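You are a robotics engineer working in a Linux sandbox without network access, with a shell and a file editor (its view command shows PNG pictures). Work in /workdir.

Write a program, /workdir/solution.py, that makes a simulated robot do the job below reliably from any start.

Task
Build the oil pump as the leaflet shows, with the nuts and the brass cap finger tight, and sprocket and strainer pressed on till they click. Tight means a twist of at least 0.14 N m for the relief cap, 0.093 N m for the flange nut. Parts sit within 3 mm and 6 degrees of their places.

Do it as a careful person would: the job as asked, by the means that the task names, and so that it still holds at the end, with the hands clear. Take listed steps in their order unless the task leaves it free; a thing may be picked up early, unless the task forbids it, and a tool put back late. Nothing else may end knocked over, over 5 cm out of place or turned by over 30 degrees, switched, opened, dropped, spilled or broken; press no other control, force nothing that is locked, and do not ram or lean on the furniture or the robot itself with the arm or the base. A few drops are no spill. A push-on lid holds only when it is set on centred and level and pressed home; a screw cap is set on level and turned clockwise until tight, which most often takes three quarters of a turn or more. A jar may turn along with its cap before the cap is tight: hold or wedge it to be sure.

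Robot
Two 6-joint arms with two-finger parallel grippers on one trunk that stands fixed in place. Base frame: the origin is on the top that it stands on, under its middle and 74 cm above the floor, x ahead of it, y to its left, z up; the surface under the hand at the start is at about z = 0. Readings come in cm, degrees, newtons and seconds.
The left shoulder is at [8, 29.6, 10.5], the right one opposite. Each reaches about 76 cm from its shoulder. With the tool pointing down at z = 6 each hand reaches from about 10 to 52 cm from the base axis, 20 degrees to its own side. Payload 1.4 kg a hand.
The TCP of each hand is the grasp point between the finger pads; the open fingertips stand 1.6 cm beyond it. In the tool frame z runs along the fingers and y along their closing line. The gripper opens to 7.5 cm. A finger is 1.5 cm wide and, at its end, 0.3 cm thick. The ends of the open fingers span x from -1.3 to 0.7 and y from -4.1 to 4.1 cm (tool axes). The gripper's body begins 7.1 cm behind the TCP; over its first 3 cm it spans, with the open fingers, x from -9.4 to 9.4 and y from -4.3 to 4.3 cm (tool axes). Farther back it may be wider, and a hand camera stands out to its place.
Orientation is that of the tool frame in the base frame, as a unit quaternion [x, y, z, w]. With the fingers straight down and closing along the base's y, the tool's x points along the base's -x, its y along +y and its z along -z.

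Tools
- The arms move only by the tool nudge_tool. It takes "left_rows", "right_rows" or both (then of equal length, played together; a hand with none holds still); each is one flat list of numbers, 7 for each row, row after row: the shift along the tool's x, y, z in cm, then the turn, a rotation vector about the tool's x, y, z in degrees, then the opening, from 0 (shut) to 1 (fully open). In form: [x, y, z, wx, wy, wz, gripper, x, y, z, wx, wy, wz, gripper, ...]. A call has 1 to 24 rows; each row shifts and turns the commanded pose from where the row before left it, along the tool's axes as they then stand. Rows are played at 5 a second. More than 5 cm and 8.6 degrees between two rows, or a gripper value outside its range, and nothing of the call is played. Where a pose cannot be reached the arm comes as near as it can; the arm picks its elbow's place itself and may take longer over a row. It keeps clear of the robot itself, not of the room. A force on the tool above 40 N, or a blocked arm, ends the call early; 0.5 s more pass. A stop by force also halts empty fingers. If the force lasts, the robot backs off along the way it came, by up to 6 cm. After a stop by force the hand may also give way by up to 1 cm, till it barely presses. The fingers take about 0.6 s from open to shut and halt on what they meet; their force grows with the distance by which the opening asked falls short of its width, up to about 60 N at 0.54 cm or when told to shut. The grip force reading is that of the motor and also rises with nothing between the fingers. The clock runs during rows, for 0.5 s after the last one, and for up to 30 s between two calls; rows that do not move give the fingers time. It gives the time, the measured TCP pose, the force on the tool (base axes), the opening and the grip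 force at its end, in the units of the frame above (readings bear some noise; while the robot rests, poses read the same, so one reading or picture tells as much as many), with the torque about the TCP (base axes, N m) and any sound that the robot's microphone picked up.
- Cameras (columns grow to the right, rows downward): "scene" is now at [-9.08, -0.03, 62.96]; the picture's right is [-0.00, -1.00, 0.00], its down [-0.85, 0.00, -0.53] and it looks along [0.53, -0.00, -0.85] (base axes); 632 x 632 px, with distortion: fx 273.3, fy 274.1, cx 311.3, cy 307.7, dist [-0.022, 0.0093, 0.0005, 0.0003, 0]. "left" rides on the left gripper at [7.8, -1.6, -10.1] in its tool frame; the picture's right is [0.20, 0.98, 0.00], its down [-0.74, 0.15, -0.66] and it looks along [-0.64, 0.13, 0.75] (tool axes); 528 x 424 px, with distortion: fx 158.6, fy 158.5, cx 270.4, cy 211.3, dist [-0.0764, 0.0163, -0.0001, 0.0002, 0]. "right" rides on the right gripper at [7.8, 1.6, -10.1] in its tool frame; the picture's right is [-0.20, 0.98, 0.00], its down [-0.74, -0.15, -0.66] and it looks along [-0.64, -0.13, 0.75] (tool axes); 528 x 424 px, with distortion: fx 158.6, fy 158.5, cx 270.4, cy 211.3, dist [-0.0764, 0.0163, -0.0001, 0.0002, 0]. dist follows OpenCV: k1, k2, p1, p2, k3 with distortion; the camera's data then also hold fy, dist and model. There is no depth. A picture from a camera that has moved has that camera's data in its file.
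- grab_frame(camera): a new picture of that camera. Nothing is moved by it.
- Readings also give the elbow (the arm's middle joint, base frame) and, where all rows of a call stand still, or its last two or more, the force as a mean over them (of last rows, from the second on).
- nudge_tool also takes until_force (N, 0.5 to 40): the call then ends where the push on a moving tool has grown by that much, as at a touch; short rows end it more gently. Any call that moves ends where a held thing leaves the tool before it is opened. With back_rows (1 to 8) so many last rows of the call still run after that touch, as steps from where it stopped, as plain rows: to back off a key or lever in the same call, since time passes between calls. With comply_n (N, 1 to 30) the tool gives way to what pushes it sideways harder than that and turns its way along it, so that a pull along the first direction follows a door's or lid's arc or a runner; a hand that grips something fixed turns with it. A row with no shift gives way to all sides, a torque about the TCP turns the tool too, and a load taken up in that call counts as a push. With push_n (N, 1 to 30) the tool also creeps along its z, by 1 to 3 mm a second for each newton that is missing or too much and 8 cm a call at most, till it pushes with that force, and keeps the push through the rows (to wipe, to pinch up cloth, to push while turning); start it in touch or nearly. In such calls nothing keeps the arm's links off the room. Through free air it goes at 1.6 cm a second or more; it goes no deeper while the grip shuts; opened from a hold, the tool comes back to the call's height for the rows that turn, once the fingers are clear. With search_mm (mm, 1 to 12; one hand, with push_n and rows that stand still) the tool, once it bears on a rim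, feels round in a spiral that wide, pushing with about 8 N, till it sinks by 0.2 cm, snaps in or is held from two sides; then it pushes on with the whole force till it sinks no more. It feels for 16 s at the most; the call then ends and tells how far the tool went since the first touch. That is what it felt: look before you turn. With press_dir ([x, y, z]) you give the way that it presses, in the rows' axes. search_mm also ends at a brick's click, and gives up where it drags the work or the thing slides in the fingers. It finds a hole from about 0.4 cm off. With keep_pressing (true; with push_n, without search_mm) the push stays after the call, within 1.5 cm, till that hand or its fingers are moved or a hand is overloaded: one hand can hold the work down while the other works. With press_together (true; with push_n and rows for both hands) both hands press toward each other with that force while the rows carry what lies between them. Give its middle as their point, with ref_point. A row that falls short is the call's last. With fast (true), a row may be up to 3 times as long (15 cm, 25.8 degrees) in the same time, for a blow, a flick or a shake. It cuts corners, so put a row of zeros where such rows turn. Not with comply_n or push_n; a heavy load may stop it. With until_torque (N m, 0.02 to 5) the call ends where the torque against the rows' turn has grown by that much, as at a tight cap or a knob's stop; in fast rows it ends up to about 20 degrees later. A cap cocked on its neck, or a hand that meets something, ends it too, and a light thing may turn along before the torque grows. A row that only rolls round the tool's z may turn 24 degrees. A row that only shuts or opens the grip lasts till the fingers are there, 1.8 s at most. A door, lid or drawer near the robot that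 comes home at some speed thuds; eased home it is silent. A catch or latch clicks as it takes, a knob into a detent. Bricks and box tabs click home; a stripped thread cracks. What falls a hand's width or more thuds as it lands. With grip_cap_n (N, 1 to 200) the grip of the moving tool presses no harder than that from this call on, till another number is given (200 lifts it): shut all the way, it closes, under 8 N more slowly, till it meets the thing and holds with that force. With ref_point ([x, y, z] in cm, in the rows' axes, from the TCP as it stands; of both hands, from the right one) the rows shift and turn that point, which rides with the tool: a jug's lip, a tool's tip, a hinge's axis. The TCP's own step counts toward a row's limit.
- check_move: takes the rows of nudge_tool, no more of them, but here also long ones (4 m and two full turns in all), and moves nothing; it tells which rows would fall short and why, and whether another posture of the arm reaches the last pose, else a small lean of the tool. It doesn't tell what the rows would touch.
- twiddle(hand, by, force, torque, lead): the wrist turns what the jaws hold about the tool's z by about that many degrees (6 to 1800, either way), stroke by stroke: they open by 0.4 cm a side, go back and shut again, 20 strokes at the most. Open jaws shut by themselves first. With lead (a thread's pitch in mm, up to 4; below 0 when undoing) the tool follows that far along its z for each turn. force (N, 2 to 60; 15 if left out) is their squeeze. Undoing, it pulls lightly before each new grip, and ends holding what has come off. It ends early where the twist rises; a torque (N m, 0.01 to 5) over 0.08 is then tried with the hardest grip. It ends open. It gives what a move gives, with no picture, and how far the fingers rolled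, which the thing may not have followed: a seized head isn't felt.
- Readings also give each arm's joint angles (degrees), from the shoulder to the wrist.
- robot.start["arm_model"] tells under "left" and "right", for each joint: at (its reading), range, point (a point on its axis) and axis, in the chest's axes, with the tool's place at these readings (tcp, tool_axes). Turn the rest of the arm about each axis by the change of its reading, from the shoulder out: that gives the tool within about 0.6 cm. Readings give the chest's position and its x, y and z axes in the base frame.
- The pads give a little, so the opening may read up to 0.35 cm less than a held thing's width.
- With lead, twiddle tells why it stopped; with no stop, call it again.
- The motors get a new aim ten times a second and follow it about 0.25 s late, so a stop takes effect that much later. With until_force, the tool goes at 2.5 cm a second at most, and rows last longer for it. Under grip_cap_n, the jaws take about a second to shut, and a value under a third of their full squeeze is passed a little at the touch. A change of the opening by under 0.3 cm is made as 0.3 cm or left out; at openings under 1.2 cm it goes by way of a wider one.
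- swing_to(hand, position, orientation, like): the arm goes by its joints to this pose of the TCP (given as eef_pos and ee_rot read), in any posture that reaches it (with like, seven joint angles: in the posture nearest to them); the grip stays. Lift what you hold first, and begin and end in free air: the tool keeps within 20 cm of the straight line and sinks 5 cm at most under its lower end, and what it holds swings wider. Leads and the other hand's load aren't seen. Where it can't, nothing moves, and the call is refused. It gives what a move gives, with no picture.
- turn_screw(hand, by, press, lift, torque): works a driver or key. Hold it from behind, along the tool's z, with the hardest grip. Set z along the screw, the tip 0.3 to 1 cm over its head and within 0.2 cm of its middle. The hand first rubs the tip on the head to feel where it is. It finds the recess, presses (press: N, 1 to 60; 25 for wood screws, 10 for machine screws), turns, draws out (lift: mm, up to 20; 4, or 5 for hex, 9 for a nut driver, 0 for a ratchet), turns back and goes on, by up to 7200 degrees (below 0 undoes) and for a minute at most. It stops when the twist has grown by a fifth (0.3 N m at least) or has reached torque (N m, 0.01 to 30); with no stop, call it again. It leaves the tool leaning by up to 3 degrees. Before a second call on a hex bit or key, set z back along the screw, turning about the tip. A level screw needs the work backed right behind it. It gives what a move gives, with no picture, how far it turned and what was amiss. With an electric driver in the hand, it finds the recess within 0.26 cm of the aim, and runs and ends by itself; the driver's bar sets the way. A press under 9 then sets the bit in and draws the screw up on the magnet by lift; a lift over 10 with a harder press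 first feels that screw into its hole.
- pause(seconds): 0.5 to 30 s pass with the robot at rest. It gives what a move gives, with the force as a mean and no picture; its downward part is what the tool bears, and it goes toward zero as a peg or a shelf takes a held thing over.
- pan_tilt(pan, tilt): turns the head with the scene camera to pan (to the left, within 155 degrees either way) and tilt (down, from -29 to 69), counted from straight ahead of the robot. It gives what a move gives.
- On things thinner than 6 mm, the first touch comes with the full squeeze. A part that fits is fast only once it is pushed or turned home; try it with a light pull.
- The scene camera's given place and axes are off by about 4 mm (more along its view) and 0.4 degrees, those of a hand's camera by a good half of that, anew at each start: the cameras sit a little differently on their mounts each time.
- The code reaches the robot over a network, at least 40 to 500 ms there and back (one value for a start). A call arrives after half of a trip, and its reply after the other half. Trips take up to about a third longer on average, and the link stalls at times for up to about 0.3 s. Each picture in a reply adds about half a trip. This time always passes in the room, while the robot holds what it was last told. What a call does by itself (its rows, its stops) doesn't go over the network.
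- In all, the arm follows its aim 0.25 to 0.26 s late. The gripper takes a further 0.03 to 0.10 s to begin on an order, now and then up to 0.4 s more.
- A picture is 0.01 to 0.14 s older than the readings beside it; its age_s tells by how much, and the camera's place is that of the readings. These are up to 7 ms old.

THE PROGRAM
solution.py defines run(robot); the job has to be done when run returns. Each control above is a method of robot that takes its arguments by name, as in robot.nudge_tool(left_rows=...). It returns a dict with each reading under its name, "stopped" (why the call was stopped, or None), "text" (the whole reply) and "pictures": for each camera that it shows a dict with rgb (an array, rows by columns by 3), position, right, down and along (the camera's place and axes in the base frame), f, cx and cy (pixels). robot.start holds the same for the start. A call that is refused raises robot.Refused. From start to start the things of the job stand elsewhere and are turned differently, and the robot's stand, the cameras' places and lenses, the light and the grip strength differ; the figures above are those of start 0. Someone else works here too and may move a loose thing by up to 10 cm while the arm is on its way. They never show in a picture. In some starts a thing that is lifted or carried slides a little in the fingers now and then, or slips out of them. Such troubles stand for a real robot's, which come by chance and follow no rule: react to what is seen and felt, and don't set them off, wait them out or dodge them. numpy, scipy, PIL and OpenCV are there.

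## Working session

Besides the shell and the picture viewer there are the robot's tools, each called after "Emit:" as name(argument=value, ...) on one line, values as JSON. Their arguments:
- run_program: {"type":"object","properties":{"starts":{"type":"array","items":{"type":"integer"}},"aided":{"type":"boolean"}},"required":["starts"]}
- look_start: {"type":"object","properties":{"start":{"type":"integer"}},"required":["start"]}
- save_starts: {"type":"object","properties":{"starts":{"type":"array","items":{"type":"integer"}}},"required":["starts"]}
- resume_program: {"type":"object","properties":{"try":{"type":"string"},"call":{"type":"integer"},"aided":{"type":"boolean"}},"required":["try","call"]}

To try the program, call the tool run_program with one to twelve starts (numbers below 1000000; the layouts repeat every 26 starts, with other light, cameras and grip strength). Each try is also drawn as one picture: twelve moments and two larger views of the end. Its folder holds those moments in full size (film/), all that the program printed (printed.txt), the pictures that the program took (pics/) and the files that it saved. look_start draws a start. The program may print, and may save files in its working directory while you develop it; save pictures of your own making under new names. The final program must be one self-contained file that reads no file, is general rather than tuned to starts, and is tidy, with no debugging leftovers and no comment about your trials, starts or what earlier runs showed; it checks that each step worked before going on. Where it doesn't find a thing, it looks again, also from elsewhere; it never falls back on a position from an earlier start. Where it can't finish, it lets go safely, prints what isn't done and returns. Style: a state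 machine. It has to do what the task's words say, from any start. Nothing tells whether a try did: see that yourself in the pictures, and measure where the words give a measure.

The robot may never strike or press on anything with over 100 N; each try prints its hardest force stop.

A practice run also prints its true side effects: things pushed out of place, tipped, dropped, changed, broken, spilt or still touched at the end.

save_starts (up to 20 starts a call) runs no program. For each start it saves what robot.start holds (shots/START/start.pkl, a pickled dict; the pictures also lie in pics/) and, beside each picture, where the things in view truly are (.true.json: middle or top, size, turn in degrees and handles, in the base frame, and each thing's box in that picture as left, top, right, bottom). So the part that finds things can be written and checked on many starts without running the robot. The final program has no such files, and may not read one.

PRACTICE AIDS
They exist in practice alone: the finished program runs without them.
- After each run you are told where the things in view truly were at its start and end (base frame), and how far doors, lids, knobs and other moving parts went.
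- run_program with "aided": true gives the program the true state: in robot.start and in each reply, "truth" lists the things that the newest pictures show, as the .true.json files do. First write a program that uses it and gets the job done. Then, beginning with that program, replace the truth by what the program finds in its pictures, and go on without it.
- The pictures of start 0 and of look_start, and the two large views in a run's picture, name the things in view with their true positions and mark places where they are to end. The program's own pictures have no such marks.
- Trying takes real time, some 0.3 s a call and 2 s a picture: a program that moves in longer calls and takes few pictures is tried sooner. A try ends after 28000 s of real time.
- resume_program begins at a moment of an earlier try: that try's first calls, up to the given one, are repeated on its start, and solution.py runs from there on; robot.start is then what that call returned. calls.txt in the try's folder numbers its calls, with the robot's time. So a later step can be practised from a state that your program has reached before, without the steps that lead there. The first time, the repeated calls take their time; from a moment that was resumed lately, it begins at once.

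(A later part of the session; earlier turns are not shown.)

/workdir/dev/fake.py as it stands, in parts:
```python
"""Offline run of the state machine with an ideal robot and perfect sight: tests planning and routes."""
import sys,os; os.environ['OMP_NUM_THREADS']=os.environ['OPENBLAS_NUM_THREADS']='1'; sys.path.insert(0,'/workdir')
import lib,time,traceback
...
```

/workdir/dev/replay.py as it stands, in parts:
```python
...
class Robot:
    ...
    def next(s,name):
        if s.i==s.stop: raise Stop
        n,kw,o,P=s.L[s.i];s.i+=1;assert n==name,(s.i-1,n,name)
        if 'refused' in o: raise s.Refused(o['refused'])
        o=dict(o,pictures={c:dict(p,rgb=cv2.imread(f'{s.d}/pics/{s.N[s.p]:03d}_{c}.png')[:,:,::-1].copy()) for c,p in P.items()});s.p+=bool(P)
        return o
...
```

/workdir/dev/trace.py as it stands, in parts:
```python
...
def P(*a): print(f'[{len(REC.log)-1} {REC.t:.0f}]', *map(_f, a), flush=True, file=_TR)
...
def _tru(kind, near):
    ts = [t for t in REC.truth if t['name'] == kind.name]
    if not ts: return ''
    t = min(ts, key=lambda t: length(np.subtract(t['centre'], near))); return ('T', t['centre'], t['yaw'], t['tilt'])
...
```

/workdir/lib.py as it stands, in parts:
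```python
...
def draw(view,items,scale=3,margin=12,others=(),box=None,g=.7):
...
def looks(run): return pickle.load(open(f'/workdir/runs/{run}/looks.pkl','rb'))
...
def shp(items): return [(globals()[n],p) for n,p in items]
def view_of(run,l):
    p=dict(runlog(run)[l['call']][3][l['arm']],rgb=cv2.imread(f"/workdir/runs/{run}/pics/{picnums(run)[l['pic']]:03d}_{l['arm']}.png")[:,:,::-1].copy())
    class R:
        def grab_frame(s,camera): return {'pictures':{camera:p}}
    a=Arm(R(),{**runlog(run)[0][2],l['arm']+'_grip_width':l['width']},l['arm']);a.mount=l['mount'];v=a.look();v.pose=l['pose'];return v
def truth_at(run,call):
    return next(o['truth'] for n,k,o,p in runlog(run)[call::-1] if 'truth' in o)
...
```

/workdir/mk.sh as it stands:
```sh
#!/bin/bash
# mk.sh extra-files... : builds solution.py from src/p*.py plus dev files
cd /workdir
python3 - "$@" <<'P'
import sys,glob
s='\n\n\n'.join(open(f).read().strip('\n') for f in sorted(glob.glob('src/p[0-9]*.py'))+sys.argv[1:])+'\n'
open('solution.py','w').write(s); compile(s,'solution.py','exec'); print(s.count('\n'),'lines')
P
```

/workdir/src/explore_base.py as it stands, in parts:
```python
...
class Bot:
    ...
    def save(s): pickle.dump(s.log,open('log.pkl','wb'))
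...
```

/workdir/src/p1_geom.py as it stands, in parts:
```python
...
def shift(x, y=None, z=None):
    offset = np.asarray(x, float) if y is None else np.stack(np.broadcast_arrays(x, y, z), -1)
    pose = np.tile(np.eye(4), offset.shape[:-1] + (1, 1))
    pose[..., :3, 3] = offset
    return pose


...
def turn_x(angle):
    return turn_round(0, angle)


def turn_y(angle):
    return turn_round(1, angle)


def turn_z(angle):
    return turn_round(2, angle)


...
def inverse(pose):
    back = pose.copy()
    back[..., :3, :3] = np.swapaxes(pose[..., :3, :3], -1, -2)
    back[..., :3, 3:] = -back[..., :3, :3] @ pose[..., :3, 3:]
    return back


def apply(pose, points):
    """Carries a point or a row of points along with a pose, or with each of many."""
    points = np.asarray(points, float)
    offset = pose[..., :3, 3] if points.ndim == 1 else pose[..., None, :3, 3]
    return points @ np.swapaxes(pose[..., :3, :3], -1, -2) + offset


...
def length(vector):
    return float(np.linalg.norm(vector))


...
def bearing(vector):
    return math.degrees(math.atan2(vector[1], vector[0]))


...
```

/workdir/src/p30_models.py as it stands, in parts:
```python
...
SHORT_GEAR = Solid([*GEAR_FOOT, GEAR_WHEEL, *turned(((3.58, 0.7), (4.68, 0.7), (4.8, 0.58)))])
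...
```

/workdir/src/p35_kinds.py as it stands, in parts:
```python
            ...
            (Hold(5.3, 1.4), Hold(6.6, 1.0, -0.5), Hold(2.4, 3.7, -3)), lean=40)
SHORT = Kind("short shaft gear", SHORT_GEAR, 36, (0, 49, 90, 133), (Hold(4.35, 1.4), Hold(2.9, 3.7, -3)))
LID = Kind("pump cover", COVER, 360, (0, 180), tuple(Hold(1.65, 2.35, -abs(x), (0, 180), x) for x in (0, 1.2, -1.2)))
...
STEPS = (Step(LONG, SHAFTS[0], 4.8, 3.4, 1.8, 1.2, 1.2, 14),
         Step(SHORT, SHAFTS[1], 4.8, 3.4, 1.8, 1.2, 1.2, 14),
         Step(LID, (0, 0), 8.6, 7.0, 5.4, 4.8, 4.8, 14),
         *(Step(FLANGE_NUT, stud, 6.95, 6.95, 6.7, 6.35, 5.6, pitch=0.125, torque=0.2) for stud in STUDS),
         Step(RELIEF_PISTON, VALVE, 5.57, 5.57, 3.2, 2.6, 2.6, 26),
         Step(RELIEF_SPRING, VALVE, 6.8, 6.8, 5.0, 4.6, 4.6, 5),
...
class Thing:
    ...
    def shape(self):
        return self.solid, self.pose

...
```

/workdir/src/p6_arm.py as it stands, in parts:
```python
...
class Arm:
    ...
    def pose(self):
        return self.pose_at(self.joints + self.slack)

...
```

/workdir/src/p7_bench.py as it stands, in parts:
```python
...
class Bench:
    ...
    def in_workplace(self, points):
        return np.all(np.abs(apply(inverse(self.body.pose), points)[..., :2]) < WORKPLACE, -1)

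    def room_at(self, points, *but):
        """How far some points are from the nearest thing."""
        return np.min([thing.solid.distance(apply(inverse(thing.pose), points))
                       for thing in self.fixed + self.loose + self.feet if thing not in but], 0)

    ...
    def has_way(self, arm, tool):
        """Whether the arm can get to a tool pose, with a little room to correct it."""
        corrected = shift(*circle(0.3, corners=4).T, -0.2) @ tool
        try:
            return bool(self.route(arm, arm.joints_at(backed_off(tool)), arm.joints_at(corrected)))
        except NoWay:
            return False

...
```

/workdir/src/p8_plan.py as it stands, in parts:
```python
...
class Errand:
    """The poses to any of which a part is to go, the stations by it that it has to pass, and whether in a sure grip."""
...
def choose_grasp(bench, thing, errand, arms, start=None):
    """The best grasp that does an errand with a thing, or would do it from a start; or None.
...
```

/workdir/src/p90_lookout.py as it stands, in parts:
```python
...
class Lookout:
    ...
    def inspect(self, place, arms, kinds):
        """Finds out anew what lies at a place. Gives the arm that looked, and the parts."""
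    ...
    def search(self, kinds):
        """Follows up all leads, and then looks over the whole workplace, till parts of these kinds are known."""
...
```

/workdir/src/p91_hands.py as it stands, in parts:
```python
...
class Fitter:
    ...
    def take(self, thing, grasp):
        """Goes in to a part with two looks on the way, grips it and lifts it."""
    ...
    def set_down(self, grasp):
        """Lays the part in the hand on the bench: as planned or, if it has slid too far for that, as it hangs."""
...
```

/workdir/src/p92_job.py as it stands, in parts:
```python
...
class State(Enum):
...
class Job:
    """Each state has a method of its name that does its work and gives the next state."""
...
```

```bash
cd /workdir && sed -n 140,270p src/p4_view.py; sed -n 80,120p lib.py; cat tools.py | head -40
```

```text
        self.points, self.along, self.dark_on_left = solid.points[index], solid.along[index], solid.dark_on_left[index]

    def place(self, pose):
        """The points in the base frame, their pixels, and the edges' directions and normals there."""
        points = apply(pose, self.points)
        pixels = self.view.project(points)
        along = unit(self.view.project(points + 0.02 * self.along @ pose[:3, :3].T) - pixels)
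        return points, pixels, along, along[:, ::-1] * (1, -1)

    def measure(self, pose, reach):
        """Looks across each edge for the picture's edge.

        Gives the points, the pixels that each moves across its edge per cm, the way
        to the edge in pixels, and a weight that is zero where there is none.
        """
        points, pixels, along, normals = self.place(pose)
        offsets = np.arange(-reach - 1.5, reach + 1.51, 0.5)
        lines = pixels[:, None] + offsets[:, None] * normals[:, None]
        profile = sum(self.view.sample(lines + side * along[:, None], smooth=cv2.INTER_CUBIC)
                      for side in (-0.8, 0, 0.8)) / 3
        change = profile[:, 2:] - profile[:, :-2]
        slope = contrast(change) * self.view.shows(lines[:, 1:-1])
        before, here, after = slope[:, :-2], slope[:, 1:-1], slope[:, 2:]
        strength = here ** 2 / (here ** 2 + EDGE_CONTRAST ** 2)
        peaks = (here > before) & (here >= after) & (before > 0) & (after > 0)
        peaks[self.dark_on_left] &= change[self.dark_on_left, 1:-1].sum(-1) < 0
        merit = peaks * strength * here ** 0.3 * np.exp(-0.7 * (offsets[2:-2] / reach) ** 2)
        best = np.arange(len(points)), merit.argmax(1)
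        bend = np.minimum(before[best] - 2 * here[best] + after[best], -1e-6)
        way = offsets[2:-2][best[1]] + 0.25 * np.clip((before[best] - after[best]) / bend, -1, 1)
        gain = np.stack([np.sum((self.view.project(points + step) - pixels) * normals, 1) / 0.01
                         for step in np.eye(3) * 0.01], 1)
        return points, gain, way, strength[best] * peaks[best]


def contrast(change):
    """The size of a colour difference, with hue counted more than brightness."""
    grey = change.mean(-1)
    return np.sqrt(grey ** 2 + 2.0 * np.sum((change - grey[..., None]) ** 2, -1))


def grown(mask, pixels):
    return cv2.dilate(mask.astype(np.uint8), np.ones((2 * pixels + 1,) * 2, np.uint8)) > 0


def covariance(doubt):
    return np.asarray(doubt, float) if np.ndim(doubt) == 2 else np.diag(np.square(doubt))


@dataclass
class Fit:
    pose: np.ndarray
    support: float
    count: int
    doubt: np.ndarray


def fit(solid, pose, views, doubt, pivot=None, others=(), reaches=(4, 3, 2, 1.5, 1.5), expected=None):
    """Moves a solid (or one for each view) till its edges lie on those of the views.

    doubt tells how far it may be off the expected pose: along the axes of pivot in cm,
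    then about them in degrees, or as a covariance. support is the share of its edges found.
    """
    shapes = solid if isinstance(solid, list) else [solid] * len(views)
    expected = pose if expected is None else expected
    pivot = shift(expected[:3, 3]) if pivot is None else pivot
    back = inverse(pivot)
    stiffness = np.linalg.inv(covariance(doubt))
    information, support, count = stiffness, 0.0, 0
    for round_, reach in enumerate(reaches):
        if round_ % 2 == 0:
            outlines = [Outline(view, shape, pose, others) for view, shape in zip(views, shapes)]
            outlines = [outline for outline in outlines if len(outline.points) > 3]
        if not outlines:
            return Fit(pose, 0.0, 0, covariance(doubt))
        measured = [outline.measure(pose, reach) for outline in outlines]
        points, gain, way, weight = (np.concatenate(column) for column in zip(*measured))
        gain = gain @ pivot[:3, :3]
        slopes = np.c_[gain, np.radians(np.cross(apply(back, points), gain))]
        strayed = straying(pivot, pose @ inverse(expected) @ pivot)
        step = np.zeros(6)
        for scale in np.array([1.0, 0.6, 0.4, 0.3, 0.3]) * reach:
            trust = weight / (1 + ((way - slopes @ step) / scale) ** 2) ** 2 / max(1.0, reach / 2) ** 2
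            information = slopes.T @ (slopes * trust[:, None]) + stiffness
            step = np.linalg.solve(information, slopes.T @ (trust * way) - stiffness @ strayed)
        pose = pivot @ shift(step[:3]) @ turn(step[3:]) @ back @ pose
        support, count = float(np.mean(weight * np.exp(-((way - slopes @ step) / 0.9) ** 2))), len(way)
    return Fit(pose, support, count, np.linalg.inv(information))


def search(solid, pose, view, doubt, pivot=None, others=(), tries=3000, keep=4):
    """The few distinct poses, within about twice the doubt, whose edges lie nearest to those of the view."""
    outline = Outline(view, solid, pose, others)
    if len(outline.points) < 4:
        return [pose]
    random = np.random.default_rng(0)
    pivot = shift(pose[:3, 3]) if pivot is None else pivot
    local = inverse(pivot) @ pose
    some = random.permutation(len(outline.points))[:120]
    ends = apply(local, np.r_[outline.points[some], outline.points[some] + 0.05 * outline.along[some]])
    limit = np.array(view.usable.shape[::-1]) - 1

    def distances(steps):
        turns = pivot[:3, :3] @ Rotation.from_rotvec(steps[:, 3:], degrees=True).as_matrix()
        placed = ends @ turns.transpose(0, 2, 1) + apply(pivot, steps[:, :3])[:, None]
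        pixels, ahead = np.split(view.project(placed), 2, axis=1)
        along = ahead - pixels
        sector = np.round(np.arctan2(-along[..., 0], along[..., 1]) / np.pi * DIRECTIONS).astype(int)
        cell = np.clip(np.round(pixels).astype(int), 0, limit)
        return pixels, view.edge_distances[sector % DIRECTIONS, cell[..., 1], cell[..., 0]]

    scale = np.linalg.cholesky(covariance(doubt)).T
    steps = random.normal(size=(tries, 6)) @ scale
    pixels, gaps = distances(steps)
    scatter = float(np.median(np.linalg.norm(pixels - pixels.mean(0), axis=-1)))
    for share, survivors in ((0.3, 30), (0.15, 16), (0.07, 8), (0.0, keep)):
        tolerance = max(1.2, share * scatter)
        merit = np.mean(1 / (1 + (gaps / tolerance) ** 2), 1)
        best = []
        while len(best) < survivors and merit.max() > 0:
            best.append(merit.argmax())
            merit[np.abs(pixels[:, :12] - pixels[best[-1], :12]).mean((1, 2)) < max(1.0, tolerance / 3)] = 0
        steps = steps[best]
        if share:
            brood = np.repeat(steps, tries // 3 // len(steps), 0)
            steps = np.r_[steps, brood + random.normal(size=brood.shape) @ scale * share]
            pixels, gaps = distances(steps)
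    return [pivot @ shift(step[:3]) @ turn(step[3:]) @ local for step in steps]
            if not any(u['name']==t['name'] and length(np.subtract(u['centre'],t['centre']))<1 for u in out): out.append(t)
    return out
def closeups(run):
    out={}
    for n,rgb,pose,us,f,c,l,T in pickle.load(open(f'runs/{run}/close.pkl','rb')):
        v=View(dict(rgb=rgb,f=f[0],fy=f[1],cx=c[0]+.5,cy=c[1]+.5,dist=l,position=pose[:3,3],right=pose[:3,0],down=pose[:3,1],along=pose[:3,2]));v.usable=us
        out.setdefault(n,(T,[]))[1].append(v)
    return out
def lookat(v,p,rad,n=250,g=.7):
    a=unit(p-v.eye);r=unit(np.cross(a,UP));d=np.cross(a,r);u=np.linspace(-rad,rad,n)
    return gam(np.clip(v.sample(v.project(p+u[None,:,None]*r+u[:,None,None]*d),v.rgb,cv2.INTER_CUBIC),0,255),g)
def mkview(t):
    rgb,pose,us,f,c,l=t
    v=View(dict(rgb=rgb,f=f[0],fy=f[1],cx=c[0]+.5,cy=c[1]+.5,dist=l,position=pose[:3,3],right=pose[:3,0],down=pose[:3,1],along=pose[:3,2]));v.usable=us.copy();return v
def insp(d):
    B,l,o=pickle.load(open(d+'/insp.pkl','rb'));return B,l,[(mkview(v),a,p,t) for v,a,p,t in o]
@lru_cache(None)
def runlog(run): return pickle.load(open(f'/workdir/runs/{run}/log.pkl','rb'))
@lru_cache(None)
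def looks(run): return pickle.load(open(f'/workdir/runs/{run}/looks.pkl','rb'))
@lru_cache(None)
def picnums(run): return sorted({int(f.split('/')[-1].split('_')[0]) for f in glob.glob(f'/workdir/runs/{run}/pics/*.png')})
def look_at(run,call): return next(l for l in looks(run) if l['call']>=call)
def shp(items): return [(globals()[n],p) for n,p in items]
def view_of(run,l):
    p=dict(runlog(run)[l['call']][3][l['arm']],rgb=cv2.imread(f"/workdir/runs/{run}/pics/{picnums(run)[l['pic']]:03d}_{l['arm']}.png")[:,:,::-1].copy())
    class R:
        def grab_frame(s,camera): return {'pictures':{camera:p}}
    a=Arm(R(),{**runlog(run)[0][2],l['arm']+'_grip_width':l['width']},l['arm']);a.mount=l['mount'];v=a.look();v.pose=l['pose'];return v
def truth_at(run,call):
    return next(o['truth'] for n,k,o,p in runlog(run)[call::-1] if 'truth' in o)
def around(v,point,r=5,size=300,items=(),others=()):
    c=v.project(np.array(point,float));w=max(12,r*v.focal[0]/length(point-v.eye))*1.2
    return draw(v,list(items) or [(NUT,shift(500,0,0))],size,box=(*(c-w),*(c+w)),others=others)
@lru_cache(None)
def aims(run,h):
    L=runlog(run);side=SIDE[h];J=lambda o:Arm(None,o,h).joints;T=link_frames(side,J(L[0][2]))[6];out={}
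    for i,(n,k,o,p) in enumerate(L):
        if n=='nudge_tool' and h+'_rows' in k and 'text' in o:
            for r in np.reshape(k[h+'_rows'],(-1,7)): T=T@shift(r[:3])@turn(r[3:6])
            if o['stopped'] or 'out of reach' in o['text']: T=link_frames(side,J(o))[6]
import numpy as np, cv2, json, pickle, glob
def loadpic(f):
    c=json.load(open(f[:-4]+'.json')); c['rgb']=cv2.imread(f)[:,:,::-1].copy()
    for k in ('position','right','down','along','dist'): c[k]=np.array(c[k],float)
    return c
def proj(c,P):
    R=np.array([c['right'],c['down'],c['along']]); X=(P-c['position'])@R.T
    z=np.maximum(X[...,2],1e-3);x=X[...,0]/z;y=X[...,1]/z;r2=x*x+y*y;k1,k2,p1,p2,k3=c['dist']
    g=1+k1*r2+k2*r2*r2
    return np.stack([c['f']*(x*g+2*p1*x*y+p2*(r2+2*x*x))+c['cx'],c['fy']*(y*g+p1*(r2+2*y*y)+2*p2*x*y)+c['cy']],-1)
def rect(c,o,u,v,w,h,res):
    a,b=np.meshgrid((np.arange(int(w/res))+.5)*res-w/2,(np.arange(int(h/res))+.5)*res-h/2)
    P=np.array(o)+a[...,None]*np.array(u)+b[...,None]*np.array(v)
    m=proj(c,P).astype(np.float32)
    return cv2.remap(c['rgb'],m[...,0],m[...,1],cv2.INTER_CUBIC)
def grid(ims,n):
    H=max(i.shape[0] for i in ims);W=max(i.shape[1] for i in ims)
    ims=[np.pad(i,((0,H-i.shape[0]),(0,W-i.shape[1]),(0,0))) for i in ims]
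    while len(ims)%n: ims.append(np.zeros_like(ims[0]))
    return np.vstack([np.hstack(ims[i:i+n]) for i in range(0,len(ims),n)])
def save(f,im): cv2.imwrite(f,np.ascontiguousarray(im[:,:,::-1]))
from scipy.spatial.transform import Rotation as Rot
np.set_printoptions(suppress=True,linewidth=200)
def views(run):
    L=pickle.load(open(f'runs/{run}/log.pkl','rb'));out=[]
    for n,kw,o,P in L:
        if 'left_eef_pos' in o: last=o
        for k,c in P.items():
            if 'png' in c: c['rgb']=cv2.imdecode(c.pop('png'),1)
            out.append((k,c,last))
    return out
def gam(im,g=.7): return (255*(im/255)**g).astype(np.uint8)
```

```bash
cd /workdir && python3 - <<'E'
from lib import *
run='032_start143'
L=[l for l in looks(run) if 279<=l['call']<=403]
ims=[]
for l in L:
    v=view_of(run,l)
    its=[(s,p) for s,p in shp(l['loose'])+shp(l['fixed']) if s is SHORT_GEAR]
    if l['load']: its=[(SHORT_GEAR,v.pose@inverse(l['mount'])@l['load'][1])]
    if not its:
        nxt=[x for x in looks(run) if x['call']>l['call'] and any(n=='SHORT_GEAR' for n,_ in x['loose'])][0]
        its=[(s,p) for s,p in shp(nxt['loose']) if s is SHORT_GEAR]
    print(l['call'],l['by'],round(length(v.eye-apply(its[0][1],SHORT_GEAR.middle))))
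    im=draw(v,its[:1],300)
    c=np.zeros((300,300,3),np.uint8); c[:im.shape[0],:im.shape[1]]=im[:300,:300]; cv2.putText(c,str(l['call']),(3,14),0,.5,(255,255,0)); ims.append(c)
while len(ims)%4: ims.append(ims[0]*0)
from PIL import Image
Image.fromarray(np.vstack([np.hstack(ims[i:i+4]) for i in range(0,len(ims),4)])).save('tmp/g143.png')
E
```

```text
282 ['follow_leads', 'inspect'] 19
286 ['inspect', 'make_out'] 19
293 ['inspect', 'inspect'] 20
297 ['inspect', 'make_out'] 20
303 ['take', 'take'] 17
305 ['take', 'take'] 14
313 ['set_down', 'set_down'] 13
341 ['follow_leads', 'inspect'] 54
349 ['inspect', 'inspect'] 20
353 ['inspect', 'make_out'] 20
359 ['take', 'take'] 18
361 ['take', 'take'] 16
371 ['set_in', 'find_load'] 15
384 ['set_in', 'peck'] 15
398 ['peck', 'seen_foot'] 15
402 ['look_over', 'see_seated'] 18
```

View /workdir/tmp/g143.png

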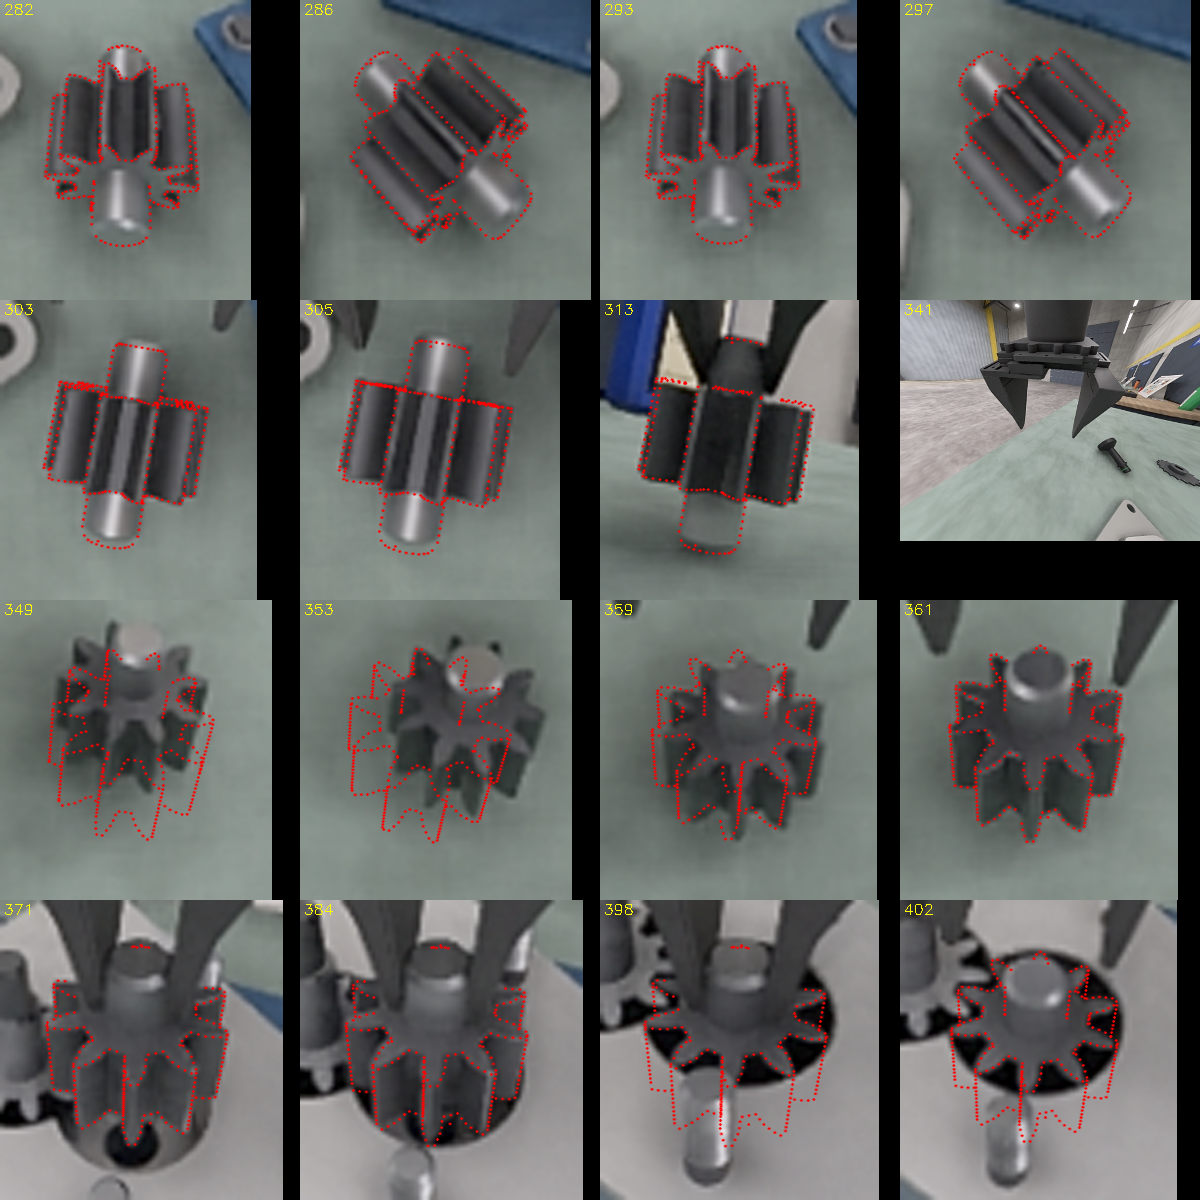

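```bash
cd /workdir && ls -d runs/*/pics | wc -l; cat > dev/ends2.py <<'E'
import sys,os; os.environ['OMP_NUM_THREADS']=os.environ['OPENBLAS_NUM_THREADS']='1'; sys.path.insert(0,'/workdir')
from lib import *
for d in sorted(glob.glob('runs/*/pics')):
    run=d.split('/')[1]
    if not os.path.exists(f'runs/{run}/looks.pkl') or not glob.glob(d+'/*.png'): continue
    n=[l['call'] for l in looks(run) if l['by'][-1] in('inspect','make_out','take') and any(t['name']=='short shaft gear' and 20<t['tilt']<160 and length(np.subtract(t['centre'],l['pose'][:3,3]))<25 for t in truth_at(run,l['call']))]
    if n: print(run,n)
E
python3 dev/ends2.py; cat dev/only.py; cat dev/peek.py
```

```text
13
032_start114 [78, 82, 86, 90, 94, 98, 102, 220, 224, 230, 232]
032_start143 [236, 247, 258, 270, 274, 278, 282, 286, 293, 297, 303, 305]
_ready = Job.get_ready
def _ready2(j):
    r = _ready(j)
    j.to_do = [STEPS[2], STEPS[3], STEPS[4], STEPS[5]] if j.bench.body.pose[1, 3] < 20 else [STEPS[0], STEPS[2], STEPS[9]]
    return r
Job.get_ready = _ready2
def _peek(j):
    a, o = j.bench.arms
    for x in (a, o): x.follow([np.r_[x.aim[0], DRAWN_IN[1:]], PARKED])
    a.set_opening(2.5)
    Q = [[73,41,97,-15,87,86], [81,46,67,17,93,0], [79,56,46,34,91,0], [83,41,73,19,103,12], [74,59.5,45,38,60.3,-37], [82,51,53,38,103,16], [78,55,51,35,85,-9], [82,58,45,39,105,18]]
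    for dq in ((0,0,0), (-40,0,0), (-90,0,0), (-140,0,0), (60,0,0), (0,-25,10), (0,-45,20), (0,30,-40), (-90,30,-40)):
        o.follow([PARKED + (*dq, 0, 0, 0)]); out = []
        for q in Q:
            q = np.array(q, float); path = np.vstack([a._path([np.r_[60, DRAWN_IN[1:]], q - (12, 0, 0, 0, 0, 0)])[::4], np.linspace(q - (12, 0, 0, 0, 0, 0), q + (3, 0, 0, 0, 0, 0), 16)])
            t = a.robot.check_move(right_rows=a._rows(path).ravel().tolist())['text']; m = re.search(r'row (\d+): the arm would meet the (\w+)', t)
            out.append(m and (round(float(path[int(m[1])][0] - q[0])), m[2][0]))
        P(dq, out)
    return State.DONE
Job.get_ready = _peek
```

```bash
cd /workdir && cat > dev/lay.py <<'E'
def _lay(j):
    b, rnd = j.bench, np.random.default_rng(int(abs(j.bench.arms[0].errors[0]) * 1e6))
    j.to_do = [STEPS[1]]
    j.lookout.search([s.kind for s in STEPS])
    thing = next(t for t in b.loose if t.kind is SHORT)
    for k in range(7):
        grasp = None
        for _ in range(40):
            spot = np.array([rnd.uniform(18, 45), rnd.uniform(-35, 35), .5])
            if b.room_at(spot[None], thing)[0] < 4 or not b.in_workplace(spot): continue
            poses = turn_z(rnd.uniform(0, 360)) @ turn_y(90) @ turn_z(np.arange(18, 360, 36))
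            poses = shift(*spot[:2], -apply(poses[0], thing.solid.corners)[:, 2].min()) @ poses @ shift(0, 0, -2.4)
            grasp = choose_grasp(b, thing, Errand(poses), b.arms)
            if grasp and b.has_way(grasp.arm, thing.pose @ grasp.tool): break
        j.grasp, j.thing = grasp, thing
        j.fitter.take(thing, grasp)
        j.fitter.set_down(grasp)
        known = thing.pose
        if k == 6: break
        arm, parts = j.lookout.inspect(thing.middle, [grasp.arm], [SHORT])
        thing = parts[0]
        wrong = thing.pose[:3, 2] @ known[:3, 2] < 0
        P('LAID', wrong, thing.certain, bearing(thing.pose[:3, 2]), bearing(known[:3, 2]), _tru(SHORT, thing.middle))
        print('wrong' if wrong else 'ok', thing.certain, end='; ')
        if wrong: thing.pose = thing.pose @ shift(0, 0, 5) @ turn_x(180)
    return State.DONE
Job.search = _lay
Job.recover = lambda j: State.DONE
E
./mk.sh dev/trace.py dev/lay.py
```

```text
2649 lines
```

Emit:
run_program(starts=[5,7,8,9,12,16,35,59], aided=true)

```text
start 5: the program ran to its end; ended at 500 s after 443 calls; force stops 0; side effects: none; picture: runs/033_start5/film.png
truly, at the start (base frame, cm): long shaft gear middle [24.0, 29.6, 3.7], turned -173.0 degrees; short shaft gear middle [34.3, 22.9, 2.4], turned -34.0 degrees; pump cover middle [17.2, -3.8, 1.1], turned -3.0 degrees; relief piston middle [38.8, -9.6, 2.1], turned 21.0 degrees; relief spring middle [31.5, -39.0, 1.3], turned 174.0 degrees; flange nut middle [26.3, -12.6, 0.6], turned -72.0 degrees; flange nut middle [20.4, -16.5, 0.6], turned -150.0 degrees; flange nut middle [20.4, -23.5, 0.6], turned 163.0 degrees; relief cap middle [21.9, -29.7, 1.5], turned 11.0 degrees; drive sprocket middle [32.1, 37.6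, 0.7], turned 127.0 degrees; oil strainer middle [49.3, 26.2, 1.6], turned -147.0 degrees; leaflet middle [70.1, 6.9, 13.3], turned -87.0 degrees; engine oil bottle middle [73.0, -55.0, 10.2], turned -89.0 degrees
truly, at the end (base frame, cm): long shaft gear middle [24.0, 29.6, 3.7], turned -173.0 degrees; short shaft gear middle [28.6, -32.2, 1.8], turned 120.0 degrees; pump cover middle [17.2, -3.8, 1.1], turned -3.0 degrees; relief piston middle [38.8, -9.6, 2.1], turned 21.0 degrees; relief spring middle [31.5, -39.0, 1.3], turned 174.0 degrees; flange nut middle [26.3, -12.6, 0.6], turned -72.0 degrees; flange nut middle [20.4, -16.5, 0.6], turned -150.0 degrees; flange nut middle [20.4, -23.5, 0.6], turned 163.0 degrees; relief cap middle [21.9, -29.7, 1.5], turned 11.0 degrees; drive sprocket middle [32.1, 37.6, 0.7], turned 127.0 degrees; oil strainer middle [49.3, 26.2, 1.6], turned -147.0 degrees
ok True; ok True; ok True; ok False; ok False; ok True; Not done: short shaft gear

start 7: the program ran to its end; ended at 281 s after 262 calls; force stops 0; side effects: none; picture: runs/033_start7/film.png
truly, at the start (base frame, cm): long shaft gear middle [20.2, 9.7, 3.7], turned 51.0 degrees; short shaft gear middle [52.6, -11.7, 2.4], turned -82.0 degrees; pump cover middle [51.2, 27.6, 1.1], turned -139.0 degrees; relief piston middle [35.2, -29.4, 2.1], turned 64.0 degrees; relief spring middle [23.5, -34.7, 1.3], turned -104.0 degrees; flange nut middle [16.0, -5.4, 0.6], turned -59.0 degrees; flange nut middle [41.4, -30.3, 0.6], turned -43.0 degrees; flange nut middle [26.4, -17.4, 0.6], turned -87.0 degrees; relief cap middle [42.4, -55.7, 1.5], turned -29.0 degrees; drive sprocket middle [34.0, 10.9, 0.7], turned 101.0 degrees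; oil strainer middle [32.1, 23.0, 1.6], turned -12.0 degrees; leaflet middle [67.1, -12.1, 13.3], turned -89.0 degrees; white grease can middle [73.0, 47.0, 9.7], turned -89.0 degrees; white grease can cap middle [73.0, 47.0, 18.7], turned -89.0 degrees
truly, at the end (base frame, cm): long shaft gear middle [20.2, 9.7, 3.7], turned 51.0 degrees; short shaft gear middle [20.7, -8.3, 1.8], turned -87.0 degrees; pump cover middle [51.2, 27.6, 1.1], turned -139.0 degrees; relief piston middle [35.2, -29.4, 2.1], turned 64.0 degrees; relief spring middle [23.5, -34.7, 1.3], turned -104.0 degrees; flange nut middle [16.0, -5.4, 0.6], turned -59.0 degrees; flange nut middle [41.4, -30.3, 0.6], turned -43.0 degrees; flange nut middle [26.4, -17.4, 0.6], turned -87.0 degrees; relief cap middle [42.4, -55.7, 1.5], turned -29.0 degrees; drive sprocket middle [34.0, 10.9, 0.7], turned 101.0 degrees; oil strainer middle [32.1, 23.0, 1.6], turned -12.0 degrees; leaflet middle [67.1, -12.1, 13.3], turned -89.0 degrees
ok False; Setback in SEARCH: stopped in row 8 (left hand): the held thing left the tool; the commanded pose is now the measured one
Not done: short shaft gear

start 8: the program ran to its end; ended at 510 s after 452 calls; force stops 0; side effects: none; picture: runs/033_start8/film.png
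truly, at the start (base frame, cm): long shaft gear middle [51.7, 39.9, 3.7], turned 145.0 degrees; short shaft gear middle [52.9, 25.7, 2.4], turned 27.0 degrees; pump cover middle [26.6, 7.8, 1.1], turned -131.0 degrees; relief piston middle [51.1, 6.1, 2.1], turned -69.0 degrees; relief spring middle [21.4, -20.6, 1.3], turned 13.0 degrees; flange nut middle [30.9, -8.8, 0.6], turned 29.0 degrees; flange nut middle [23.2, -9.1, 0.6], turned 111.0 degrees; flange nut middle [38.0, -18.4, 0.6], turned -159.0 degrees; relief cap middle [21.6, -28.3, 1.5], turned -148.0 degrees; drive sprocket middle [31.8, 26.1, 0.7], turned 77.0 degrees; oil strainer middle [41.3, 42.4, 1.6], turned 126.0 degrees; leaflet middle [69.7, -3.0, 13.3], turned -87.0 degrees; engine oil bottle middle [73.0, -55.0, 10.2], turned -89.0 degrees
truly, at the end (base frame, cm): long shaft gear middle [51.7, 39.9, 3.7], turned 145.0 degrees; short shaft gear middle [34.9, -27.4, 1.8], turned 143.0 degrees; pump cover middle [26.6, 7.8, 1.1], turned -131.0 degrees; relief piston middle [51.1, 6.1, 2.1], turned -69.0 degrees; relief spring middle [21.4, -20.6, 1.3], turned 13.0 degrees; flange nut middle [30.9, -8.8, 0.6], turned 29.0 degrees; flange nut middle [23.2, -9.1, 0.6], turned 111.0 degrees; flange nut middle [38.0, -18.4, 0.6], turned -159.0 degrees; relief cap middle [21.6, -28.3, 1.5], turned -148.0 degrees; drive sprocket middle [31.8, 26.1, 0.7], turned 77.0 degrees; oil strainer middle [41.3, 42.4, 1.6], turned 126.0 degrees
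ok False; ok False; ok True; ok True; ok True; ok True; Not done: short shaft gear

start 9: the program ran to its end; ended at 491 s after 456 calls; force stops 0; side effects: none; picture: runs/033_start9/film.png
truly, at the start (base frame, cm): long shaft gear middle [27.4, -9.5, 3.7], turned 69.0 degrees; short shaft gear middle [25.7, 4.1, 2.4], turned 139.0 degrees; pump cover middle [51.6, 10.8, 1.1], turned -1.0 degrees; relief piston middle [50.8, -37.9, 2.1], turned -83.0 degrees; relief spring middle [53.8, -22.4, 1.3], turned 45.0 degrees; flange nut middle [38.7, 9.7, 0.6], turned -137.0 degrees; flange nut middle [16.5, -17.0, 0.6], turned -81.0 degrees; flange nut middle [26.6, -2.8, 0.6], turned -14.0 degrees; relief cap middle [34.0, -19.0, 1.5], turned 154.0 degrees; drive sprocket middle [26.5, 29.0, 0.7], turned -145.0 degrees; oil strainer middle [37.3, 22.2, 2.5], turned 172.0 degrees; leaflet middle [68.7, -6.5, 13.3], turned -89.0 degrees; white grease can middle [73.0, 57.0, 9.7], turned -89.0 degrees; white grease can cap middle [73.0, 57.0, 18.7], turned -89.0 degrees
truly, at the end (base frame, cm): long shaft gear middle [27.4, -9.5, 3.7], turned 69.0 degrees; short shaft gear middle [29.9, 13.6, 1.8], turned -47.0 degrees; pump cover middle [51.6, 10.8, 1.1], turned -1.0 degrees; relief piston middle [50.8, -37.9, 2.1], turned -83.0 degrees; relief spring middle [53.8, -22.4, 1.3], turned 45.0 degrees; flange nut middle [38.7, 9.7, 0.6], turned -137.0 degrees; flange nut middle [16.5, -17.0, 0.6], turned -81.0 degrees; flange nut middle [26.6, -2.8, 0.6], turned -14.0 degrees; relief cap middle [34.0, -19.0, 1.5], turned 154.0 degrees; drive sprocket middle [26.5, 29.0, 0.7], turned -145.0 degrees; oil strainer middle [37.3, 22.2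, 2.5], turned 172.0 degrees; leaflet middle [68.7, -6.5, 13.3], turned -89.0 degrees
ok False; ok True; ok True; ok False; ok False; ok True; Not done: short shaft gear

start 12: the program ran to its end; ended at 302 s after 255 calls; force stops 0; side effects: none; picture: runs/033_start12/film.png
truly, at the start (base frame, cm): long shaft gear middle [22.7, 36.6, 3.7], turned 77.0 degrees; short shaft gear middle [40.7, 18.1, 2.4], turned -125.0 degrees; pump cover middle [21.0, 19.6, 1.1], turned 51.0 degrees; relief piston middle [29.6, -4.9, 2.1], turned -158.0 degrees; relief spring middle [34.0, -37.9, 1.3], turned -53.0 degrees; flange nut middle [51.5, 0.8, 0.6], turned -133.0 degrees; flange nut middle [15.3, 1.6, 0.6], turned -58.0 degrees; flange nut middle [23.6, -14.2, 0.6], turned 127.0 degrees; relief cap middle [44.6, -34.5, 1.5], turned 13.0 degrees; drive sprocket middle [51.7, 25.8, 0.7], turned -80.0 degrees; oil strainer middle [21.4, -1.3, 1.6], turned -111.0 degrees; leaflet middle [68.4, -1.5, 13.3], turned -91.0 degrees; engine oil bottle middle [73.0, -55.0, 10.2], turned -89.0 degrees
truly, at the end (base frame, cm): long shaft gear middle [22.7, 36.6, 3.7], turned 77.0 degrees; short shaft gear middle [34.5, -33.4, 1.8], turned -66.0 degrees; pump cover middle [21.0, 19.6, 1.1], turned 51.0 degrees; relief piston middle [29.6, -4.9, 2.1], turned -158.0 degrees; relief spring middle [34.0, -37.9, 1.3], turned -53.0 degrees; flange nut middle [51.5, 0.8, 0.6], turned -133.0 degrees; flange nut middle [15.3, 1.6, 0.6], turned -58.0 degrees; flange nut middle [23.6, -14.2, 0.6], turned 127.0 degrees; relief cap middle [44.6, -34.5, 1.5], turned 13.0 degrees; drive sprocket middle [51.7, 25.8, 0.7], turned -80.0 degrees; oil strainer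 middle [21.4, -1.3, 1.6], turned -111.0 degrees; leaflet middle [68.4, -1.5, 13.3], turned -91.0 degrees; engine oil bottle middle [73.0, -55.0, 10.2], turned -89.0 degrees
ok False; ok False; Setback in SEARCH: the grip on the short shaft gear reads 0.0 cm instead of 1.4 cm
Not done: short shaft gear

start 16: the program ran to its end; ended at 184 s after 184 calls; force stops 0; side effects: none; picture: runs/033_start16/film.png
truly, at the start (base frame, cm): long shaft gear middle [52.9, 31.4, 3.7], turned -152.0 degrees; short shaft gear middle [20.6, 20.3, 2.4], turned -13.0 degrees; pump cover middle [19.3, -5.3, 1.1], turned -146.0 degrees; relief piston middle [51.3, 0.0, 2.1], turned 177.0 degrees; relief spring middle [43.2, -19.4, 1.3], turned -116.0 degrees; flange nut middle [56.2, -38.9, 0.6], turned -115.0 degrees; flange nut middle [28.5, -20.9, 0.6], turned 90.0 degrees; flange nut middle [29.3, -16.2, 0.6], turned -84.0 degrees; relief cap middle [50.9, -24.4, 1.5], turned 52.0 degrees; drive sprocket middle [35.6, 30.8, 0.7], turned -178.0 degrees; oil strainer middle [55.4, 15.7, 1.6], turned -142.0 degrees; leaflet middle [68.6, -6.4, 13.3], turned -89.0 degrees; white grease can middle [73.0, 57.0, 9.7], turned -89.0 degrees; white grease can cap middle [73.0, 57.0, 18.7], turned -89.0 degrees
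truly, at the end (base frame, cm): long shaft gear middle [52.9, 31.4, 3.7], turned -152.0 degrees; short shaft gear middle [34.0, 24.6, 1.8], turned 41.0 degrees; pump cover middle [19.3, -5.3, 1.1], turned -146.0 degrees; relief piston middle [51.3, 0.0, 2.1], turned 177.0 degrees; relief spring middle [43.2, -19.4, 1.3], turned -116.0 degrees; flange nut middle [56.2, -38.9, 0.6], turned -115.0 degrees; flange nut middle [28.5, -20.9, 0.6], turned 90.0 degrees; flange nut middle [29.3, -16.2, 0.6], turned -84.0 degrees; relief cap middle [50.9, -24.4, 1.5], turned 52.0 degrees; drive sprocket middle [35.6, 30.8, 0.7], turned -178.0 degrees; oil strainer middle [55.4, 15.7, 1.6], turned -142.0 degrees
Setback in SEARCH: stopped in row 17 (right hand): the held thing left the tool; the commanded pose is now the measured one
Not done: short shaft gear

start 35: the program ran to its end; ended at 179 s after 160 calls; force stops 0; side effects: none; picture: runs/033_start35/film.png
truly, at the start (base frame, cm): long shaft gear middle [27.4, -9.5, 3.7], turned 69.0 degrees; short shaft gear middle [25.7, 4.1, 2.4], turned 139.0 degrees; pump cover middle [51.6, 10.8, 1.1], turned -1.0 degrees; relief piston middle [50.8, -37.9, 2.1], turned -83.0 degrees; relief spring middle [53.8, -22.4, 1.3], turned 45.0 degrees; flange nut middle [38.7, 9.7, 0.6], turned -137.0 degrees; flange nut middle [16.5, -17.0, 0.6], turned -81.0 degrees; flange nut middle [26.6, -2.8, 0.6], turned -14.0 degrees; relief cap middle [34.0, -19.0, 1.5], turned 154.0 degrees; drive sprocket middle [26.5, 29.0, 0.7], turned -145.0 degrees; oil strainer middle [37.3, 22.2, 2.5], turned 172.0 degrees; leaflet middle [68.7, -6.5, 13.3], turned -89.0 degrees; white grease can middle [73.0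, 57.0, 9.7], turned -89.0 degrees; white grease can cap middle [73.0, 57.0, 18.7], turned -89.0 degrees
truly, at the end (base frame, cm): long shaft gear middle [27.4, -9.5, 3.7], turned 69.0 degrees; short shaft gear middle [27.7, 1.1, 1.8], turned 23.0 degrees; pump cover middle [51.6, 10.8, 1.1], turned -1.0 degrees; relief piston middle [50.8, -37.9, 2.1], turned -83.0 degrees; relief spring middle [53.8, -22.4, 1.3], turned 45.0 degrees; flange nut middle [38.7, 9.7, 0.6], turned -137.0 degrees; flange nut middle [16.5, -17.0, 0.6], turned -81.0 degrees; flange nut middle [26.6, -2.8, 0.6], turned -14.0 degrees; relief cap middle [34.0, -19.0, 1.5], turned 154.0 degrees; oil strainer middle [37.3, 22.2, 2.5], turned 172.0 degrees; leaflet middle [68.7, -6.5, 13.3], turned -89.0 degrees
Setback in SEARCH: the grip on the short shaft gear reads 0.0 cm instead of 1.4 cm
Not done: short shaft gear

start 59: the program ran to its end; ended at 505 s after 455 calls; force stops 0; side effects: none; picture: runs/033_start59/film.png
truly, at the start (base frame, cm): long shaft gear middle [20.2, 9.7, 3.7], turned 51.0 degrees; short shaft gear middle [52.6, -11.7, 2.4], turned -82.0 degrees; pump cover middle [51.2, 27.6, 1.1], turned -139.0 degrees; relief piston middle [35.2, -29.4, 2.1], turned 64.0 degrees; relief spring middle [23.5, -34.7, 1.3], turned -104.0 degrees; flange nut middle [16.0, -5.4, 0.6], turned -59.0 degrees; flange nut middle [41.4, -30.3, 0.6], turned -43.0 degrees; flange nut middle [26.4, -17.4, 0.6], turned -87.0 degrees; relief cap middle [42.4, -55.7, 1.5], turned -29.0 degrees; drive sprocket middle [34.0, 10.9, 0.7], turned 101.0 degrees; oil strainer middle [32.1, 23.0, 1.6], turned -12.0 degrees; leaflet middle [67.1, -12.1, 13.3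], turned -89.0 degrees; white grease can middle [73.0, 47.0, 9.7], turned -89.0 degrees; white grease can cap middle [73.0, 47.0, 18.7], turned -89.0 degrees
truly, at the end (base frame, cm): long shaft gear middle [20.2, 9.7, 3.7], turned 51.0 degrees; short shaft gear middle [27.2, -2.7, 1.8], turned -42.0 degrees; pump cover middle [51.2, 27.6, 1.1], turned -139.0 degrees; relief piston middle [35.2, -29.4, 2.1], turned 64.0 degrees; relief spring middle [23.5, -34.7, 1.3], turned -104.0 degrees; flange nut middle [16.0, -5.4, 0.6], turned -59.0 degrees; flange nut middle [41.4, -30.3, 0.6], turned -43.0 degrees; flange nut middle [26.4, -17.4, 0.6], turned -87.0 degrees; relief cap middle [42.4, -55.7, 1.5], turned -29.0 degrees; drive sprocket middle [34.0, 10.9, 0.7], turned 101.0 degrees; oil strainer middle [32.1, 23.0, 1.6], turned -12.0 degrees; leaflet middle [67.1, -12.1, 13.3], turned -89.0 degrees
ok True; ok True; ok True; ok False; ok True; ok True; Not done: short shaft gear
```

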